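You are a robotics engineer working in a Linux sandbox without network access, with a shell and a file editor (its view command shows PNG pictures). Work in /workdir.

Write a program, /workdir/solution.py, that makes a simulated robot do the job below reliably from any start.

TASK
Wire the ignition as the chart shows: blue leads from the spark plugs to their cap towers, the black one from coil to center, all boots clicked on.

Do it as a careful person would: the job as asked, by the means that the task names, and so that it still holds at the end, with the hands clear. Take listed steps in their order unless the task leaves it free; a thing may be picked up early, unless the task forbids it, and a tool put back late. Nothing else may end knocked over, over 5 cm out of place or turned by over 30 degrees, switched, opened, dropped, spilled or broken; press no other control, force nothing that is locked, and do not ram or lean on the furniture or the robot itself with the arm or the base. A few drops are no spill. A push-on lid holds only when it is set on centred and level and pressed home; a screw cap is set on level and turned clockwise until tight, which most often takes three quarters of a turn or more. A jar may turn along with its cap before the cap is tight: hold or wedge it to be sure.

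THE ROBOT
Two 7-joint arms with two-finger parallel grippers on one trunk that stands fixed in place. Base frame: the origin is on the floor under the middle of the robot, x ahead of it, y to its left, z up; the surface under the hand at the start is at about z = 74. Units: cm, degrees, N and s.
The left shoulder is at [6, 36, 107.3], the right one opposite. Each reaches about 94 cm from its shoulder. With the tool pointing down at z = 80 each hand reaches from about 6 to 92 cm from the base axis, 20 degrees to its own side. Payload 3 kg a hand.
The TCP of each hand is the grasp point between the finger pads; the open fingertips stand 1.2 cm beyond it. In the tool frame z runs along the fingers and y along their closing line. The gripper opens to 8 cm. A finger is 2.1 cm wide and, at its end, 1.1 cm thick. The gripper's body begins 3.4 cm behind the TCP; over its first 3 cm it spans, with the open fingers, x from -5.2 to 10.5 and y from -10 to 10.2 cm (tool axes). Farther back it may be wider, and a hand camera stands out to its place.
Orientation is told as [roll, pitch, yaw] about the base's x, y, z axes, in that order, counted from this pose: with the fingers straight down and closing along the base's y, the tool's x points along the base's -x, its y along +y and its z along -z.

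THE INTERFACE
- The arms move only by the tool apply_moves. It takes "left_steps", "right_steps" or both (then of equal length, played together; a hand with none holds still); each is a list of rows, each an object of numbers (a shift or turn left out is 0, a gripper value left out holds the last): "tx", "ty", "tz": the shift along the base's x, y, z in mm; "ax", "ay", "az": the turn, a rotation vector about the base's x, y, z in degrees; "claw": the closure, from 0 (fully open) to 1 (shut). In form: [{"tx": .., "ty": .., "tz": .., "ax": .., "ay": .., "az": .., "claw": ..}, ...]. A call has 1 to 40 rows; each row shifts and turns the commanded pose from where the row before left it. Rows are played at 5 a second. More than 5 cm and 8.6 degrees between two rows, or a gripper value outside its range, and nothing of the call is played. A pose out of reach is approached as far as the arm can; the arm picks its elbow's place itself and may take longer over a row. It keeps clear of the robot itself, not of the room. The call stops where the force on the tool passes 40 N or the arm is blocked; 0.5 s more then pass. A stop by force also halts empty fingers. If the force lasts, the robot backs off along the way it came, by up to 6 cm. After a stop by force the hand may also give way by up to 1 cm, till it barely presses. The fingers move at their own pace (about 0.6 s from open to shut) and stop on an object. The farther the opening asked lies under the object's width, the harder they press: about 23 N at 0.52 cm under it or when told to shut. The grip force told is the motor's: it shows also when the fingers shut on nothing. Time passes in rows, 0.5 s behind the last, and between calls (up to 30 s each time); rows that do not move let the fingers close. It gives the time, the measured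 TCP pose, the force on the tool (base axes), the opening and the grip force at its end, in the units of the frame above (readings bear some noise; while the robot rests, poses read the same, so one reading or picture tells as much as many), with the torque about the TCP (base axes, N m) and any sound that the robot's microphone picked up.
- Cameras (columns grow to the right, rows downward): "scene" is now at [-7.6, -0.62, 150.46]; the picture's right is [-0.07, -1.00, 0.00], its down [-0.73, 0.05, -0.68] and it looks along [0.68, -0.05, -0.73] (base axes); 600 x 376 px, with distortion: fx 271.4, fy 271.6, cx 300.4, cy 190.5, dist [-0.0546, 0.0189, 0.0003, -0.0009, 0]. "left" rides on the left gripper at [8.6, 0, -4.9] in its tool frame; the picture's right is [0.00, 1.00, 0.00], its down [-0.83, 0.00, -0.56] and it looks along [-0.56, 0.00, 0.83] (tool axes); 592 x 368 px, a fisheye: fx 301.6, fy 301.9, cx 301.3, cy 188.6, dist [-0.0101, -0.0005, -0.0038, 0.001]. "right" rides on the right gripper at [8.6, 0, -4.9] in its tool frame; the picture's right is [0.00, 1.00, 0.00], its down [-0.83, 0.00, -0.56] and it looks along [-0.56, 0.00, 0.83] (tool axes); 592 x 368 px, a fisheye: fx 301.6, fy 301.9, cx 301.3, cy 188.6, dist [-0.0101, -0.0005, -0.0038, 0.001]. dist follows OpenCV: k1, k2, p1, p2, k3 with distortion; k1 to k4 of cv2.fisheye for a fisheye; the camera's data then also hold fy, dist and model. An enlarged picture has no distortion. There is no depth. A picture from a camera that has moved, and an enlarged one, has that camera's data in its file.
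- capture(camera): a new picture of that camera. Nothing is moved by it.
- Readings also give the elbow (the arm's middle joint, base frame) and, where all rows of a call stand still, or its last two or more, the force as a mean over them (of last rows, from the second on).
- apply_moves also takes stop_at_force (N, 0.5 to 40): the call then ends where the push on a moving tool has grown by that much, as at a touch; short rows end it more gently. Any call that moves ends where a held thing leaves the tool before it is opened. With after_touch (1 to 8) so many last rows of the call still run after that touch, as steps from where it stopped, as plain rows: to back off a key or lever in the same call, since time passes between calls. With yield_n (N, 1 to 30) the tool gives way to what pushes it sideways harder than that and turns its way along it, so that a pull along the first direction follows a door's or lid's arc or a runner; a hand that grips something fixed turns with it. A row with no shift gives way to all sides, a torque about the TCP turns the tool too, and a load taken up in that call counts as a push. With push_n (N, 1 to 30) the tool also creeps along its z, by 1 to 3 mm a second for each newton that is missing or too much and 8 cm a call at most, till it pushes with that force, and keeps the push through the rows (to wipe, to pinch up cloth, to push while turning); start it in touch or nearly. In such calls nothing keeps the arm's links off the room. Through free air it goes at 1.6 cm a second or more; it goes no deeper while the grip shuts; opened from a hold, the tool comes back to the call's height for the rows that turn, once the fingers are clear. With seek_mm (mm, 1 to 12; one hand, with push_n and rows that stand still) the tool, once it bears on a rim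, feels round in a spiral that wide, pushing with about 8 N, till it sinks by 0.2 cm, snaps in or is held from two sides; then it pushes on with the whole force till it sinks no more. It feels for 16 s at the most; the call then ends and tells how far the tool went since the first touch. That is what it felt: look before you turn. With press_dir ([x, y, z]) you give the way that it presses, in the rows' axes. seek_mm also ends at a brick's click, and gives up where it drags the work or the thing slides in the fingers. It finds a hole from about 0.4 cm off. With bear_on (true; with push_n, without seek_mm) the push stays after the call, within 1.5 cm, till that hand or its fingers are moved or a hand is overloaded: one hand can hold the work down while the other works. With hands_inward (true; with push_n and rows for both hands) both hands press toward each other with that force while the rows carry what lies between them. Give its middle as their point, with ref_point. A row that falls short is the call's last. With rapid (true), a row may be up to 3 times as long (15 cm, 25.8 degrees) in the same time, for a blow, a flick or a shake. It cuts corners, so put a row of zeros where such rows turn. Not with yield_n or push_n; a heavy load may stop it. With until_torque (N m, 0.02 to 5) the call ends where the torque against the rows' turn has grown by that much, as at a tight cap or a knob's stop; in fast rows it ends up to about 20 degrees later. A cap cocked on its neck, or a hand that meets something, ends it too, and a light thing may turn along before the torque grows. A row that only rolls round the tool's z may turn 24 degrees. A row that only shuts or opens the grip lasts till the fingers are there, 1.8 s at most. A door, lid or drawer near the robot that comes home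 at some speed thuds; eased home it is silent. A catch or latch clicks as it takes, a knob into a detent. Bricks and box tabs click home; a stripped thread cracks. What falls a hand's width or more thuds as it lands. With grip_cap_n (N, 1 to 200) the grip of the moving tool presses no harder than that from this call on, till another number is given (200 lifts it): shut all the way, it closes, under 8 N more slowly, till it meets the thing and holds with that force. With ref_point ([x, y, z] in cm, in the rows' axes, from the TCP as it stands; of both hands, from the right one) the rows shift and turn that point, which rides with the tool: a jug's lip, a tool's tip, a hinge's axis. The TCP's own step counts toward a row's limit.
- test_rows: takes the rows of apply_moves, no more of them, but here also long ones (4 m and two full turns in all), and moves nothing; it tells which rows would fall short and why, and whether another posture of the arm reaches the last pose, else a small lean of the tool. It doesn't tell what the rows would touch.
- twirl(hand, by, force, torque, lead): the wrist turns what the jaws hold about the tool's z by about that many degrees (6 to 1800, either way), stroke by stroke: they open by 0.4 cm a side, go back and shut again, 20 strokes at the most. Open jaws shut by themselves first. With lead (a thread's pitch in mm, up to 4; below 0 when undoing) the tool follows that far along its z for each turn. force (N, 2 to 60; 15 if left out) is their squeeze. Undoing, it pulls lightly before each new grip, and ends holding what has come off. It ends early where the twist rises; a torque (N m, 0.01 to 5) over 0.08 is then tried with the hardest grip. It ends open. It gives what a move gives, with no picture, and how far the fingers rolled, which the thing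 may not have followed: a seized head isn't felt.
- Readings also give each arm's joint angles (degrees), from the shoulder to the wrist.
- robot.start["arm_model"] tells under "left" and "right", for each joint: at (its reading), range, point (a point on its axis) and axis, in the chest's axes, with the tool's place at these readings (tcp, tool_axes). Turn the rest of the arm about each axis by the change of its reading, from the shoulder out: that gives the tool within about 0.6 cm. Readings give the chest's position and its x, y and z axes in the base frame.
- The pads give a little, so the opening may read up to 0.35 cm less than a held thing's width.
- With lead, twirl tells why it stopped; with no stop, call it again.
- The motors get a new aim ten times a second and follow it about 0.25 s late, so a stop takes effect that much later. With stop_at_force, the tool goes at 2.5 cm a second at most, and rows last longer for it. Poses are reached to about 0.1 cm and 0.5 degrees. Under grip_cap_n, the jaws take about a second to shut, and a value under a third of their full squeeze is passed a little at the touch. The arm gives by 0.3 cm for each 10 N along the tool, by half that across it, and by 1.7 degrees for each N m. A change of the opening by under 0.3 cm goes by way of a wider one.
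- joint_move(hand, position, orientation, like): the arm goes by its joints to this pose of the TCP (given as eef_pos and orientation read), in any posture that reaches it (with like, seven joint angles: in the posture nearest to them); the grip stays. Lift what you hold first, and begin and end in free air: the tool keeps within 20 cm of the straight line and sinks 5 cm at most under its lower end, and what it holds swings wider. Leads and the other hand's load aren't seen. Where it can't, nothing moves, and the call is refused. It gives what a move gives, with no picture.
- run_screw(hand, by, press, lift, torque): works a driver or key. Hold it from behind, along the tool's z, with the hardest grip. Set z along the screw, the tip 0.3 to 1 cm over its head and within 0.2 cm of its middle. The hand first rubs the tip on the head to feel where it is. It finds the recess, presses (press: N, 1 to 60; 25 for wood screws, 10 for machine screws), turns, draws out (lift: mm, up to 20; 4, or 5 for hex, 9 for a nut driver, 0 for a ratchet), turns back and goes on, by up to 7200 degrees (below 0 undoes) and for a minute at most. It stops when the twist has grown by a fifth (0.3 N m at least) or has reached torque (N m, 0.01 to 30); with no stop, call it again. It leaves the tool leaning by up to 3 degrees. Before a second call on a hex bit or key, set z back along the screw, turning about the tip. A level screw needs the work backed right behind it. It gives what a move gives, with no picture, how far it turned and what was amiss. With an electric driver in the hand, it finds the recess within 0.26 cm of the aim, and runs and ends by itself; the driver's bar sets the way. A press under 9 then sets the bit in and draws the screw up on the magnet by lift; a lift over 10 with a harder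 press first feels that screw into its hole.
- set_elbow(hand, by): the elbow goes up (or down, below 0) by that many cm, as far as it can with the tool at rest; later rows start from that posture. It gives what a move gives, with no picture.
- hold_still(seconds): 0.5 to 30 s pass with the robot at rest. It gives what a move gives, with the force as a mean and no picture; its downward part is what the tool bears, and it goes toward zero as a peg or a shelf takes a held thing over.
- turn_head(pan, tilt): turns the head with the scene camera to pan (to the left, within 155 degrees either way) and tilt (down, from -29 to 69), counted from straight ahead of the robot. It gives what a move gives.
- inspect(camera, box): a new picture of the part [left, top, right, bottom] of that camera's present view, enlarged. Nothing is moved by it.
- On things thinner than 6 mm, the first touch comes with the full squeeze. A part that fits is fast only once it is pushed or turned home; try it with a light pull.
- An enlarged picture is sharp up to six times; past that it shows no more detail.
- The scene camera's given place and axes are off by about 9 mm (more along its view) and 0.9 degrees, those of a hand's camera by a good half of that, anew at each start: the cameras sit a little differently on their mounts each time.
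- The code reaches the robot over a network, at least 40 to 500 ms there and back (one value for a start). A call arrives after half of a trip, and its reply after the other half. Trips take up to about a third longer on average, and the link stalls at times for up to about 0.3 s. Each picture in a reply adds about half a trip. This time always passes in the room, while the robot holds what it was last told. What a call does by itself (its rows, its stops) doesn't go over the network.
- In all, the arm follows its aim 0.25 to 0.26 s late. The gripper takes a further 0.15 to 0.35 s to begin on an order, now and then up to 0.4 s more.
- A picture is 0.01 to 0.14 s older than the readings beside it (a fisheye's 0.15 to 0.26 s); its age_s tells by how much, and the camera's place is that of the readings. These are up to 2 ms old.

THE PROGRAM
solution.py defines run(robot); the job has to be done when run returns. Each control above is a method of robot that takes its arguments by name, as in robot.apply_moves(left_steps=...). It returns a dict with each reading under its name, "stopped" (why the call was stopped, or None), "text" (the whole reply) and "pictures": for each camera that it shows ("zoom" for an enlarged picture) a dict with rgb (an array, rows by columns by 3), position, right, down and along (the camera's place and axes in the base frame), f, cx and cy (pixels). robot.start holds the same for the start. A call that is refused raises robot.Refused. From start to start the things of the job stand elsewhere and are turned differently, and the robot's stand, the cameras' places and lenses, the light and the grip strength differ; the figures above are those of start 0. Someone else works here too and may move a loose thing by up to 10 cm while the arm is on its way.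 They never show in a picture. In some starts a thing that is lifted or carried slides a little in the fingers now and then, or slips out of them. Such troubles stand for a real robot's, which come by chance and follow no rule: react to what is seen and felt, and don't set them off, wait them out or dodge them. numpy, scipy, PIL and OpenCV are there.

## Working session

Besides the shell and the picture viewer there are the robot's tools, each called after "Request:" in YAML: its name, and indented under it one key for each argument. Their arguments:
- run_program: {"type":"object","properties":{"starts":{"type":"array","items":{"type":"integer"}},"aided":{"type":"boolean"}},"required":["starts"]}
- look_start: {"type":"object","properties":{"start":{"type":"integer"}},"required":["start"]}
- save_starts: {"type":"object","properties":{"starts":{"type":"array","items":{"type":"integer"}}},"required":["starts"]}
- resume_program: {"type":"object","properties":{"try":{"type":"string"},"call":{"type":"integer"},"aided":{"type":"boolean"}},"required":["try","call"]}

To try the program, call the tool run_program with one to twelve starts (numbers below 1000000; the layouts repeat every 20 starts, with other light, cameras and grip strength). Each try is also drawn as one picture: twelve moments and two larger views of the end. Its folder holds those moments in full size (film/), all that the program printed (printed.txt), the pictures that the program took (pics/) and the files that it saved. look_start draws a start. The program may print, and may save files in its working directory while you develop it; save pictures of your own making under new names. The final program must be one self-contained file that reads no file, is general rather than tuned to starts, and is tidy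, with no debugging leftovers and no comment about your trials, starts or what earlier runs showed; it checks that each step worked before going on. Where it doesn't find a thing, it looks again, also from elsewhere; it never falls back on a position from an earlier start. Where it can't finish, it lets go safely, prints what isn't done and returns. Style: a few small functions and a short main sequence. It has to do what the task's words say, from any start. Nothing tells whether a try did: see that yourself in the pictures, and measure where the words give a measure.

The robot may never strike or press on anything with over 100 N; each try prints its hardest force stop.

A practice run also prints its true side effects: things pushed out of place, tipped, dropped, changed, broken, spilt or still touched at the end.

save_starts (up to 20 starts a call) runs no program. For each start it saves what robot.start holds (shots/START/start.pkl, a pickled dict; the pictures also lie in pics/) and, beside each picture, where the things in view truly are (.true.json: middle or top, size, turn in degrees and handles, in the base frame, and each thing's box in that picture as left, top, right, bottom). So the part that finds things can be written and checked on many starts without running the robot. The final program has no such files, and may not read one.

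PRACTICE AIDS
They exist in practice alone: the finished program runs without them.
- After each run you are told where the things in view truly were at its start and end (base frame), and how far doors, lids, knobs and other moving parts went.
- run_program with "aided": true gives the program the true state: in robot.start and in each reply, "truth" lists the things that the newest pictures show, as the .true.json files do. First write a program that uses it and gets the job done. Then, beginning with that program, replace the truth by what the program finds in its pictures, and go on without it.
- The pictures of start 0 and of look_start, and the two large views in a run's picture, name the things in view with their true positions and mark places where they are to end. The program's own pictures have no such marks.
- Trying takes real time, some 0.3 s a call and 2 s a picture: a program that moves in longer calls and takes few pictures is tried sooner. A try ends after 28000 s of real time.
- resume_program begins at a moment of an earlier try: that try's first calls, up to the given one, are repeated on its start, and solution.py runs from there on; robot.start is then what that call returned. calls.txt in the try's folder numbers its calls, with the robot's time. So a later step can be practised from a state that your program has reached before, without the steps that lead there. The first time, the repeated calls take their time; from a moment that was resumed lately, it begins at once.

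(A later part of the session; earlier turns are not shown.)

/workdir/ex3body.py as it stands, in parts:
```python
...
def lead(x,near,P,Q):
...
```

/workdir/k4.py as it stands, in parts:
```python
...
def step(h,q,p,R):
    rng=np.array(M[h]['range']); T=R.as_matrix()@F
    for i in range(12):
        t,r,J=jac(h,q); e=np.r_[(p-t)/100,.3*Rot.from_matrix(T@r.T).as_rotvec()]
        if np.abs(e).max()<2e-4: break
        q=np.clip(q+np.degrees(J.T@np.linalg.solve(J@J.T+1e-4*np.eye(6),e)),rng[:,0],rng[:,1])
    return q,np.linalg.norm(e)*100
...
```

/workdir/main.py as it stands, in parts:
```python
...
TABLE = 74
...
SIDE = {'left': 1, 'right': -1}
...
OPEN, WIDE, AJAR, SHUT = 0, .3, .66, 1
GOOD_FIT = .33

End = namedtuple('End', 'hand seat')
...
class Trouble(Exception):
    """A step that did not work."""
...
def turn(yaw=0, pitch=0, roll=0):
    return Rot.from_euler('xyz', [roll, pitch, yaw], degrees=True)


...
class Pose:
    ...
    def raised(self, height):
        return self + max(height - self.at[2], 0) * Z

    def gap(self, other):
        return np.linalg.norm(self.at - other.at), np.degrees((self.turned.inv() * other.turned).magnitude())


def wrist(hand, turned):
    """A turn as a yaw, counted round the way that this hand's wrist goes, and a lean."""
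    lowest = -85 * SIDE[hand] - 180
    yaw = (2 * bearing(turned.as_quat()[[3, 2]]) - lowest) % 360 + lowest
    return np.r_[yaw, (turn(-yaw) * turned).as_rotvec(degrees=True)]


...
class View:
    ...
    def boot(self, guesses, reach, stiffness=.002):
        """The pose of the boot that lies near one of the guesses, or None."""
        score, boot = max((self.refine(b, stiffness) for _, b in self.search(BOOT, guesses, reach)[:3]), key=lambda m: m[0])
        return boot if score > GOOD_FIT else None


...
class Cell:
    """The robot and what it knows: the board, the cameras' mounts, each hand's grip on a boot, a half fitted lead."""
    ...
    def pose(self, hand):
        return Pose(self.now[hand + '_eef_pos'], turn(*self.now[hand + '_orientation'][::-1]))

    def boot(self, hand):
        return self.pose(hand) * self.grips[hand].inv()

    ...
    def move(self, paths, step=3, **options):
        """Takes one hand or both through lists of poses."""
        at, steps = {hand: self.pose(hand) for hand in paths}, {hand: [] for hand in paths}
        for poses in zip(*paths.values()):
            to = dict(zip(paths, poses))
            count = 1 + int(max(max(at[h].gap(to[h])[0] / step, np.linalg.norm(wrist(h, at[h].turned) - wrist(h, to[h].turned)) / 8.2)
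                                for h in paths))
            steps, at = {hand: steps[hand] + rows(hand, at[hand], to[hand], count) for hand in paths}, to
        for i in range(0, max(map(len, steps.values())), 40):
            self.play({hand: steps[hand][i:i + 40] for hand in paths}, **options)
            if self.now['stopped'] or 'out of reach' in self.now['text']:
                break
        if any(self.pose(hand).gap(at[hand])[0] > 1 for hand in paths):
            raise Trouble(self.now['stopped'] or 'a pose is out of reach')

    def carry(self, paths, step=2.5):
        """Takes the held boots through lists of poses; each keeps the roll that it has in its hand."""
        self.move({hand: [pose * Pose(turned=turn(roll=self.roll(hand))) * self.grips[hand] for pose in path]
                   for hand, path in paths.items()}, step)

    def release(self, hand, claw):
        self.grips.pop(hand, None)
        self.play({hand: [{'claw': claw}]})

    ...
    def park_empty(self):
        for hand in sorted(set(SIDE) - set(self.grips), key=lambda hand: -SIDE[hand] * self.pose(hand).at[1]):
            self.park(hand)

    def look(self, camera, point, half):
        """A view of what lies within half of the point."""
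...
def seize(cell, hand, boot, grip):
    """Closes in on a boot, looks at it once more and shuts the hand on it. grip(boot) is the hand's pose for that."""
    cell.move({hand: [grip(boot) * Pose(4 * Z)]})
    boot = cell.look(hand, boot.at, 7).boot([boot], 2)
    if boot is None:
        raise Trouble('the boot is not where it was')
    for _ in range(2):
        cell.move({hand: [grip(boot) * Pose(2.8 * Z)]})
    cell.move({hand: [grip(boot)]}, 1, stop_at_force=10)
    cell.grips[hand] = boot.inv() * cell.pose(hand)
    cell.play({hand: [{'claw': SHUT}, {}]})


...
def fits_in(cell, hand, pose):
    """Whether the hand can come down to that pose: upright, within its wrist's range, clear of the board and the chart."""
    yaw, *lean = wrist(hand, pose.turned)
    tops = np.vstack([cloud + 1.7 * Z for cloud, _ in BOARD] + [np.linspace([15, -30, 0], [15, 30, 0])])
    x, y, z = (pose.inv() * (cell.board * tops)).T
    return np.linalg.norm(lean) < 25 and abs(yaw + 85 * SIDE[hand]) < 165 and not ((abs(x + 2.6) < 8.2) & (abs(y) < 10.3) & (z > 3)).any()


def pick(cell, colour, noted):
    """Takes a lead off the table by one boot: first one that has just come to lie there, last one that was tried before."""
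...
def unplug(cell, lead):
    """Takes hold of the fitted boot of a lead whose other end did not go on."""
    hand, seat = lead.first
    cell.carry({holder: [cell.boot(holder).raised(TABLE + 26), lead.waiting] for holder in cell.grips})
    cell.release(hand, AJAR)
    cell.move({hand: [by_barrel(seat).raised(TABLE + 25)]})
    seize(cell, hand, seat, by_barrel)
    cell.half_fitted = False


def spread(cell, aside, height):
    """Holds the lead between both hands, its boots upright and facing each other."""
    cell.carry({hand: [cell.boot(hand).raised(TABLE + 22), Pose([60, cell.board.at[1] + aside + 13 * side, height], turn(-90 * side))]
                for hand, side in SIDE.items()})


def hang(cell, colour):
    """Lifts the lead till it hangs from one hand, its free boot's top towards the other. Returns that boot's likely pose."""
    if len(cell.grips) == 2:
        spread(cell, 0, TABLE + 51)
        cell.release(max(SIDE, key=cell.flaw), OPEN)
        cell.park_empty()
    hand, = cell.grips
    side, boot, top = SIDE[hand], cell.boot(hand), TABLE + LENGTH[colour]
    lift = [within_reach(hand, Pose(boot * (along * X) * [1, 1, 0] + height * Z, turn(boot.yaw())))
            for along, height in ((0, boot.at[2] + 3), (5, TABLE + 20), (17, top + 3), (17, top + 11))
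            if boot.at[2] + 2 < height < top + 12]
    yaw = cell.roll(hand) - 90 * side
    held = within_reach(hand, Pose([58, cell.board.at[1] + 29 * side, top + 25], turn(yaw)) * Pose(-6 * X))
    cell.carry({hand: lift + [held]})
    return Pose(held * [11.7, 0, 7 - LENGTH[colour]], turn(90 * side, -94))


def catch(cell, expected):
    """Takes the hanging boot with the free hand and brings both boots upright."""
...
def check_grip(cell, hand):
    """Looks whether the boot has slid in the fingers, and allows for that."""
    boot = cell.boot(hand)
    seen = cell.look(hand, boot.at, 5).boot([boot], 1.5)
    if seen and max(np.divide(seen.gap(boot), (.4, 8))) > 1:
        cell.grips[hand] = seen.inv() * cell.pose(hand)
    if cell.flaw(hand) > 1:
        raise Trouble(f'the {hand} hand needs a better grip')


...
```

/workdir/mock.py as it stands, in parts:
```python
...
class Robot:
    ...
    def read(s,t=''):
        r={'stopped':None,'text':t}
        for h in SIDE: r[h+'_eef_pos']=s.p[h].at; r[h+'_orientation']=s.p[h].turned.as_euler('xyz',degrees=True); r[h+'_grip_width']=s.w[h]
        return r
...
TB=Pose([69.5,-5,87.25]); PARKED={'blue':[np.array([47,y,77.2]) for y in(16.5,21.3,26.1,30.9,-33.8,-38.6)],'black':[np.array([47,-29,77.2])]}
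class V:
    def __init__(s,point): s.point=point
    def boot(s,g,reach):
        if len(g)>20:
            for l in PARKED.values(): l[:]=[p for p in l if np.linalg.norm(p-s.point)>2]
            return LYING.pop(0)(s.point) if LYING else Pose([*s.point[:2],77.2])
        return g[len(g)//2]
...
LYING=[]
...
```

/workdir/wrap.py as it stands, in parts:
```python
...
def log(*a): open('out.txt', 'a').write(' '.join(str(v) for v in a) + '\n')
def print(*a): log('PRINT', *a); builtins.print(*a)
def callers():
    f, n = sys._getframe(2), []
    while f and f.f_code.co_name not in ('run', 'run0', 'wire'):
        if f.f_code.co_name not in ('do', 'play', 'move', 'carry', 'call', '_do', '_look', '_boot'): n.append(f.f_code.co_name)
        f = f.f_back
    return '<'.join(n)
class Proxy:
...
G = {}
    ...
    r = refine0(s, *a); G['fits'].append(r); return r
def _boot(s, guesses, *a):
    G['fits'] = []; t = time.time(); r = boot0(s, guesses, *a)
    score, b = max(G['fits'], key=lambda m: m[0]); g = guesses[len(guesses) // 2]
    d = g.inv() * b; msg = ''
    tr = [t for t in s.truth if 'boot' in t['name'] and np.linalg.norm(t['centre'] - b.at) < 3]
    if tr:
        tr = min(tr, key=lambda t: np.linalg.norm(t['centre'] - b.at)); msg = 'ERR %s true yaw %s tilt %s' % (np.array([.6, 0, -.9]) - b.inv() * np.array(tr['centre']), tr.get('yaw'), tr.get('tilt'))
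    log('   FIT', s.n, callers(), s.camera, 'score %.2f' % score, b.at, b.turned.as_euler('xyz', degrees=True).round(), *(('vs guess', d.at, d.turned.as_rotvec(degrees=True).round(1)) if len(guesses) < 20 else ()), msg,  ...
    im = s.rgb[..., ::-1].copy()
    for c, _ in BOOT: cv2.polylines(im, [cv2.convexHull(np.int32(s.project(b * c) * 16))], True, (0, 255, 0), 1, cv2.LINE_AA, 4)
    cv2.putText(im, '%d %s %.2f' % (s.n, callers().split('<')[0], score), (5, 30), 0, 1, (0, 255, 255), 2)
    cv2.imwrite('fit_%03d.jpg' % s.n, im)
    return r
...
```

```bash
cd /workdir && python3 - <<'EOF'
s=open('main.py').read()
s=s.replace("""        if any(self.pose(hand).gap(at[hand])[0] > 1 for hand in paths):
            raise Trouble(self.now['stopped'] or 'a pose is out of reach')""","""        if max(self.pose(hand).gap(at[hand])[0] for hand in paths) > (1 if self.now['stopped'] else 2.5):
            raise Trouble(self.now['stopped'] or 'a hand fell short of its aim')""")
s=s.replace("""    for _ in range(2):
        cell.move({hand: [grip(boot) * Pose(2.8 * Z)]})
""","""    cell.move({hand: [grip(boot) * Pose(2.8 * Z)]})
""")
s=s.replace("""        for _ in range(2):
            cell.carry({hand: [seat + 2.25 * Z]})
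""","""        cell.carry({hand: [seat + 2.25 * Z]}, 1.5)
""")
s=s.replace("""    seen = cell.look(hand, boot.at, 5).boot([boot], 1.5)
    if seen and max(np.divide(seen.gap(boot), (.4, 8))) > 1:""","""    seen = cell.look(hand, boot.at, 5).boot([boot], 2, stiffness=.04)
    if seen and max(np.divide(seen.gap(boot), (.3, 8))) > 1:""")
open('main.py','w').write(s)
EOF
cat > m2.py <<'EOF'
import mock,main,sys
from mock import *
for y in (24,-36):
  for roll in (90,-90):
    for yaw in (0,60,120,180,-120,-60):
        print('case',y,roll,yaw)
        r=Robot(); c=Cell(r); c.board=TB; c.park_empty()
        PARKED['blue'][:]=[np.array([55,y,75.])]; LYING[:]=[lambda p:Pose([*p[:2],74.9],turn(yaw,0,roll))]
        try:
            pick(c,'blue',[])
            for i in range(2):
                try: catch(c,hang(c,'blue'))
                except Trouble as t:
                    if 'better' not in str(t): raise
        except Trouble as t: print('   T',t)
EOF
python3 m2.py 2>&1 | cut -c1-200
```

```text
case 24 90 0
Traceback (most recent call last):
  File "/workdir/m2.py", line 12, in <module>
    try: catch(c,hang(c,'blue'))
         ~~~~~^^^^^^^^^^^^^^^^^^
  File "/workdir/main.py", line 509, in catch
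    check_grip(cell, hand)
    ~~~~~~~~~~^^^^^^^^^^^^
  File "/workdir/main.py", line 515, in check_grip
    seen = cell.look(hand, boot.at, 5).boot([boot], 2, stiffness=.04)
TypeError: V.boot() got an unexpected keyword argument 'stiffness'
```

```bash
cd /workdir && sed -i "s/def boot(s,g,reach):/def boot(s,g,reach,stiffness=0):/" mock.py && sed -i "s/def _boot(s, guesses, \*a):/def _boot(s, guesses, *a, **k):/; s/boot0(s, guesses, \*a)/boot0(s, guesses, *a, **k)/" wrap.py && python3 m2.py 2>&1 | cut -c1-200
```

```text
case 24 90 0
case 24 90 60
case 24 90 120
   ['pick'] left [53.9 25.9 89. ] [-240.   -0.    0.    0.] err 3.50 margin 0 j7 [ -42   13   52  139  -18   34 -209]
   ['seize', 'pick'] left [53.9 25.9 79.4] [-240.   -0.    0.    0.] err 0.23 margin 0 j7 [ -31   29   37  136  -41   26 -199]
   ['hang'] left [ 50.7  30.7 128.9] [-96.   0.   0.   0.] err 0.81 margin 0 j7 [-133   22  149  105  -11   93  -79]
   ['spread', 'catch'] left [ 60.   15.8 103.1] [-90.   0.   0.   0.] err 0.02 margin 0 j3 [-120   -9  139  116    7   58  -75]
case 24 90 180
case 24 90 -120
case 24 90 -60
case 24 -90 0
   ['spread', 'catch'] left [ 60.   15.8 103.1] [-90.  -0.  -0.   0.] err 155.92 margin 0 j4 [-164  -99  164    6  164  -33 -209]
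   ['spread', 'hang'] left [ 60.    5.8 125.5] [-90.  -0.  -0.   0.] err 109.16 margin 0 j1 [-142  -94    8   74  157  158  -74]
   ['park', 'park_empty', 'hang'] left [ 52.  34. 105.] [0. 0. 0. 0.] err 13.87 margin 0 j2 [-102  -99   61  129   78  118  -51]
case 24 -90 60
   ['spread', 'catch'] left [ 60.   15.8 103.1] [-90.  -0.   0.   0.] err 55.77 margin 0 j4 [-101   99  109   74  164  -33 -209]
   ['spread', 'hang'] left [ 60.    5.8 125.5] [-90.   0.   0.  -0.] err 131.21 margin 0 j6 [-142  -94    8   74  157  158  -74]
   ['park', 'park_empty', 'hang'] left [ 52.  34. 105.] [ 0. -0. -0.  0.] err 13.87 margin 0 j2 [-102  -99   61  129   78  118  -51]
case 24 -90 120
   ['pick'] left [53.9 25.9 89. ] [-240.   -0.    0.    0.] err 3.50 margin 0 j7 [ -42   13   52  139  -18   34 -209]
   ['seize', 'pick'] left [53.9 25.9 79.4] [-240.   -0.    0.    0.] err 0.23 margin 0 j7 [ -31   29   37  136  -41   26 -199]
   ['hang'] left [ 61.8  24.  134.5] [-180.   -0.    0.    0.] err 0.81 margin 0 j7 [-114  -23  104   64   24  109 -181]
   ['spread', 'hang'] left [ 60.    5.8 125.5] [-90.   0.  -0.   0.] err 21.88 margin 0 j1 [-142  -94    8   74  157  158  -74]
   ['park', 'park_empty', 'hang'] left [ 52.  34. 105.] [0. 0. 0. 0.] err 13.87 margin 0 j2 [-102  -99   61  129   78  118  -51]
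case 24 -90 180
   ['spread', 'catch'] left [ 60.   15.8 103.1] [-90.  -0.   0.  -0.] err 79.57 margin 0 j4 [ 164  -99 -164    6 -164  -33 -209]
   ['spread', 'hang'] left [ 60.    5.8 125.5] [-90.   0.  -0.  -0.] err 130.19 margin 0 j1 [-157  -94   -6   74 -164  159  -51]
   ['release', 'hang'] left [ 60.    5.8 125.5] [-90.   0.  -0.  -0.] err 0.01 margin 0 j5 [-157  -94   -6   74 -164  159  -51]
   ['release', 'park', 'park_empty', 'hang'] left [ 60.    5.8 125.5] [-90.   0.  -0.  -0.] err 0.01 margin 0 j5 [-157  -94   -6   74 -164  159  -51]
   ['park', 'park_empty', 'hang'] left [ 52.  34. 105.] [0. 0. 0. 0.] err 50.99 margin 0 j2 [-164  -99   20  167 -164  179    6]
case 24 -90 -120
   ['spread', 'catch'] left [ 60.   15.8 103.1] [-90.  -0.   0.   0.] err 103.62 margin 0 j4 [ 164   10  164  137  164  -33 -209]
   ['spread', 'hang'] left [ 60.    5.8 125.5] [-90.  -0.  -0.  -0.] err 115.34 margin 0 j1 [-157  -94   -6   74 -164  159  -51]
   ['release', 'hang'] left [ 60.    5.8 125.5] [-90.  -0.  -0.  -0.] err 0.01 margin 0 j5 [-157  -94   -6   74 -164  159  -51]
   ['release', 'park', 'park_empty', 'hang'] left [ 60.    5.8 125.5] [-90.  -0.  -0.  -0.] err 0.01 margin 0 j5 [-157  -94   -6   74 -164  159  -51]
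   ['park', 'park_empty', 'hang'] left [ 52.  34. 105.] [ 0. -0. -0.  0.] err 50.99 margin 0 j2 [-164  -99   20  167 -164  179    6]
case 24 -90 -60
   ['spread', 'catch'] left [ 60.   15.8 103.1] [-90.  -0.  -0.  -0.] err 79.57 margin 0 j4 [ 164  -99 -164    6 -164  -33 -209]
   ['spread', 'hang'] left [ 60.    5.8 125.5] [-90.   0.  -0.   0.] err 130.19 margin 0 j1 [-157  -94   -6   74 -164  159  -51]
   ['release', 'hang'] left [ 60.    5.8 125.5] [-90.   0.  -0.   0.] err 0.01 margin 0 j5 [-157  -94   -6   74 -164  159  -51]
   ['release', 'park', 'park_empty', 'hang'] left [ 60.    5.8 125.5] [-90.   0.  -0.   0.] err 0.01 margin 0 j5 [-157  -94   -6   74 -164  159  -51]
   ['park', 'park_empty', 'hang'] left [ 52.  34. 105.] [ 0.  0. -0.  0.] err 50.99 margin 0 j2 [-164  -99   20  167 -164  179    6]
case -36 90 0
   ['spread', 'hang'] right [ 60.  -15.8 125.5] [90.  0. -0.  0.] err 50.96 margin 0 j4 [ 29  85   7   6 -32 167 -91]
   ['release', 'hang'] right [ 60.  -15.8 125.5] [90.  0. -0.  0.] err 49.30 margin 0 j4 [ 31  85   8   6 -36 166 -94]
   ['release', 'park', 'park_empty', 'hang'] right [ 60.  -15.8 125.5] [90.  0. -0.  0.] err 54.60 margin 0 j4 [ 31  87   9   6 -40 168 -97]
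   ['park', 'park_empty', 'hang'] right [ 52. -34. 105.] [-0. -0.  0. -0.] err 81.53 margin 0 j4 [107 -99 -61 129 -78 118  56]
case -36 90 60
   ['spread', 'hang'] right [ 60.  -15.8 125.5] [90. -0. -0.  0.] err 13.19 margin 0 j4 [-19   5  42  86  -4  90 -67]
case -36 90 120
   ['spread', 'hang'] right [ 60.  -15.8 125.5] [90.  0. -0.  0.] err 6.19 margin 0 j4 [-19   5  42  86  -3  90 -67]
case -36 90 180
   ['spread', 'hang'] right [ 60.  -15.8 125.5] [90.  0. -0.  0.] err 13.33 margin 0 j4 [-42  10  69  86  -9  90 -63]
case -36 90 -120
   ['pick'] right [ 53.9 -37.9  89. ] [240.   0.  -0.   0.] err 5.72 margin 0 j7 [ -81   29   76  139  -44   43 -209]
   ['seize', 'pick'] right [ 53.9 -37.9  79.4] [240.   0.  -0.   0.] err 0.00 margin 0 j7 [ -63   38   54  135  -60   35 -201]
   ['hang'] right [ 61.8 -34.  134.5] [180.   0.   0.   0.] err 0.77 margin 0 j7 [ -56   40  104   66  -45  117 -153]
   ['spread', 'hang'] right [ 60.  -15.8 125.5] [90.  0.  0. -0.] err 12.49 margin 19 j6 [-25   6  49  86  -4  90 -66]
case -36 90 -60
   ['spread', 'hang'] right [ 60.  -15.8 125.5] [90. -0.  0.  0.] err 17.58 margin 0 j4 [-20   5  43  86  -4  90 -67]
case -36 -90 0
   ['spread', 'hang'] right [ 60.  -15.8 125.5] [90.  0.  0.  0.] err 0.02 margin 1 j5 [ 24   4  -3  87   0  90 -70]
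case -36 -90 60
   ['spread', 'hang'] right [ 60.  -15.8 125.5] [90. -0. -0. -0.] err 0.02 margin 1 j5 [ 21   4  -1  87   0  90 -70]
case -36 -90 120
   ['spread', 'hang'] right [ 60.  -15.8 125.5] [90.  0. -0.  0.] err 0.02 margin 1 j5 [ 19   4   2  87   0  90 -69]
case -36 -90 180
   ['spread', 'hang'] right [ 60.  -15.8 125.5] [90.  0. -0.  0.] err 20.49 margin 0 j6 [ 11   4  10  87  -1  90 -69]
case -36 -90 -120
   ['pick'] right [ 53.9 -37.9  89. ] [240.   0.  -0.   0.] err 5.72 margin 0 j7 [ -81   29   76  139  -44   43 -209]
   ['seize', 'pick'] right [ 53.9 -37.9  79.4] [240.   0.  -0.   0.] err 0.00 margin 0 j7 [ -63   38   54  135  -60   35 -201]
   ['hang'] right [ 50.7 -41.5 128.9] [96. -0.  0.  0.] err 0.77 margin 0 j7 [-109   39  128  104  -30  101  -76]
   ['spread', 'hang'] right [ 60.  -15.8 125.5] [90. -0.  0.  0.] err 0.03 margin 0 j5 [-104   -7  120   86    6   90  -74]
case -36 -90 -60
   ['spread', 'hang'] right [ 60.  -15.8 125.5] [90.  0. -0.  0.] err 0.02 margin 1 j5 [ 27   4  -7  87   0  90 -70]
```

```bash
cd /workdir && python3 - <<'EOF'
from k4 import *
print(np.array(M['left']['range']).round(), np.array(M['right']['range']).round())
for z in (78,88,96,104,112,120,126,130,134):
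    out=[]
    for ang in (0,-30):
        q=np.array([2,-12,0,135,0,56,2.]); 
        for zz in np.linspace(105,z,12): q,e=step('left',q,np.array([6+40*np.cos(np.radians(ang)),36+40*np.sin(np.radians(ang)),zz]),turn())
        r45=None
        for r in np.arange(40,90,.5):
            q2,e=step('left',q,np.array([6+r*np.cos(np.radians(ang)),36+r*np.sin(np.radians(ang)),z]),turn())
            if q2[3]<50 and r45 is None: r45=r
            if e>.05: break
            q=q2
        out.append((r45,r,q.round().astype(int).tolist()))
    print(z,out,round(7+np.sqrt(72**2-(z-86)**2),1))
EOF
```

```text
[[-164.  164.]
 [ -99.   99.]
 [-164.  164.]
 [   6.  174.]
 [-164.  164.]
 [ -33.  179.]
 [-209.  119.]] [[-164.  164.]
 [ -99.   99.]
 [-164.  164.]
 [   6.  174.]
 [-164.  164.]
 [ -33.  179.]
 [-209.  119.]]
78 [(np.float64(79.0), np.float64(80.5), [0, 77, -1, 36, 1, 67, 0]), (np.float64(79.0), np.float64(80.5), [26, 78, 11, 36, -12, 67, 33])] 78.6
88 [(np.float64(79.5), np.float64(81.0), [0, 69, -1, 36, 1, 75, 0]), (np.float64(79.5), np.float64(81.0), [26, 70, 12, 36, -11, 75, 33])] 79.0
96 [(np.float64(79.0), np.float64(80.5), [0, 64, -1, 34, 1, 82, 0]), (np.float64(79.0), np.float64(80.5), [26, 65, 13, 33, -12, 83, 33])] 78.3
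104 [(np.float64(77.5), np.float64(79.0), [0, 58, -1, 33, 1, 89, 0]), (np.float64(77.5), np.float64(79.0), [25, 58, 14, 33, -12, 89, 33])] 76.7
112 [(np.float64(75.0), np.float64(76.5), [0, 51, -1, 33, 1, 96, 0]), (np.float64(75.0), np.float64(76.5), [25, 52, 14, 33, -11, 96, 33])] 74.1
120 [(np.float64(71.0), np.float64(73.0), [0, 46, -1, 30, 1, 104, 0]), (np.float64(71.0), np.float64(73.0), [25, 47, 15, 29, -11, 105, 33])] 70.5
126 [(np.float64(67.5), np.float64(69.5), [0, 41, -1, 29, 1, 110, 0]), (np.float64(67.5), np.float64(69.5), [25, 42, 16, 29, -11, 110, 33])] 66.9
130 [(np.float64(64.5), np.float64(66.5), [1, 34, -1, 34, 1, 112, 0]), (np.float64(64.5), np.float64(66.5), [23, 35, 16, 34, -10, 112, 33])] 64.0
134 [(np.float64(61.0), np.float64(63.0), [1, 28, -1, 37, 1, 114, 0]), (np.float64(61.0), np.float64(63.0), [22, 29, 17, 37, -9, 115, 33])] 60.7
```

```bash
cd /workdir && python3 - <<'EOF'
s=open('main.py').read()
s=s.replace("lowest = -85 * SIDE[hand] - 180","lowest = MID_YAW * SIDE[hand] - 180")
s=s.replace("abs(yaw + 85 * SIDE[hand]) < 165","abs(yaw - MID_YAW * SIDE[hand]) < 150")
s=s.replace("GOOD_FIT = .33\n","MID_YAW = -55\nGOOD_FIT = .33\n")
s=s.replace("""    cell.carry({holder: [cell.boot(holder).raised(TABLE + 26), lead.waiting] for holder in cell.grips})
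""","""    if cell.grips:
        cell.lift()
        cell.carry({lead.second.hand: [lead.waiting]})
""")
s=s.replace("""    cell.carry({hand: [cell.boot(hand).raised(TABLE + 22), Pose([60, cell.board.at[1] + aside + 13 * side, height], turn(-90 * side))]
                for hand, side in SIDE.items()})""","""    cell.carry({hand: [Pose([60, cell.board.at[1] + aside + 13 * side, height], turn(-90 * side))] for hand, side in SIDE.items()})""")
s=s.replace("""        spread(cell, 0, TABLE + 51)""","""        cell.lift()
        spread(cell, 0, TABLE + 51)""")
s=s.replace("""    def release(self, hand, claw):""","""    def lift(self):
        self.move({hand: [self.pose(hand).raised(TABLE + 23)] for hand in self.grips}, 1.5)

    def release(self, hand, claw):""")
open('main.py','w').write(s)
EOF
sed -i 's/(0,60,120,180,-120,-60)/(0,45,90,135,180,-135,-90,-45)/' m2.py; python3 m2.py 2>&1 | cut -c1-200 | grep -B1 -v ^case; python3 mock.py | tail -4
```

```text
case 24 90 135
   T there is no room to take that boot
--
case 24 -90 135
   T there is no room to take that boot
--
case -36 90 -135
   T there is no room to take that boot
--
case -36 -90 -135
   T there is no room to take that boot
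lead 4 right [55.5 -7.3 83. ] -27 [65.2 -7.5 88.1] -105
coil lead left [69.5 -5.  90. ] -110 [ 70.5 -19.5  88.8] 180
All seven leads are clicked on.
225 1690
```

```bash
cd /workdir && cat > fault.py <<'EOF'

# ---- dev: own practice drops ----
KINDS = ['lift'] * 5 + ['spread', 'fit1', 'fit2']
wire1, call0 = wire, Proxy.__getattr__
def wire(cell, lead):
    G.setdefault('rng', np.random.default_rng(G['seed'] + SALT)); G['fault'] = G['rng'].choice(KINDS); G['cell'] = cell
    return wire1(cell, lead)
def _getattr(s, name):
    f = call0(s, name)
    if name != 'apply_moves': return f
    def call(**kw):
        who, kind = callers(), G.get('fault'); hs = [h for h in SIDE if h + '_steps' in kw]; n = len(kw[hs[0] + '_steps'])
        hit = n > 5 and kind is not None and {'lift': who == 'hang', 'spread': who == 'spread<catch', 'fit1': who == 'fit' and len(hs) == 2, 'fit2': who == 'fit' and len(hs) == 1}[kind]
        if not hit: return f(**kw)
        G['fault'] = None; k = int(G['rng'].integers(3, n - 1)); h = hs[G['rng'].integers(len(hs))]
        log('FAULT', kind, h, k, n)
        kw = {a: [dict(r) for r in v[:k + 2]] if a.endswith('_steps') else v for a, v in kw.items()}; kw[h + '_steps'][k - 2]['claw'] = .45
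        f(**kw); f(**{h + '_steps': [{}, {}, {}]})
        r = f(**{h + '_steps': [{'claw': 1}, {}]}); r['stopped'] = 'practice drop'
        return r
    return call
Proxy.__getattr__ = _getattr
EOF
(cat main.py wrap.py fault.py; echo "SALT = 0") > solution.py; python3 -c "import solution"
```

```text
(no output)
```

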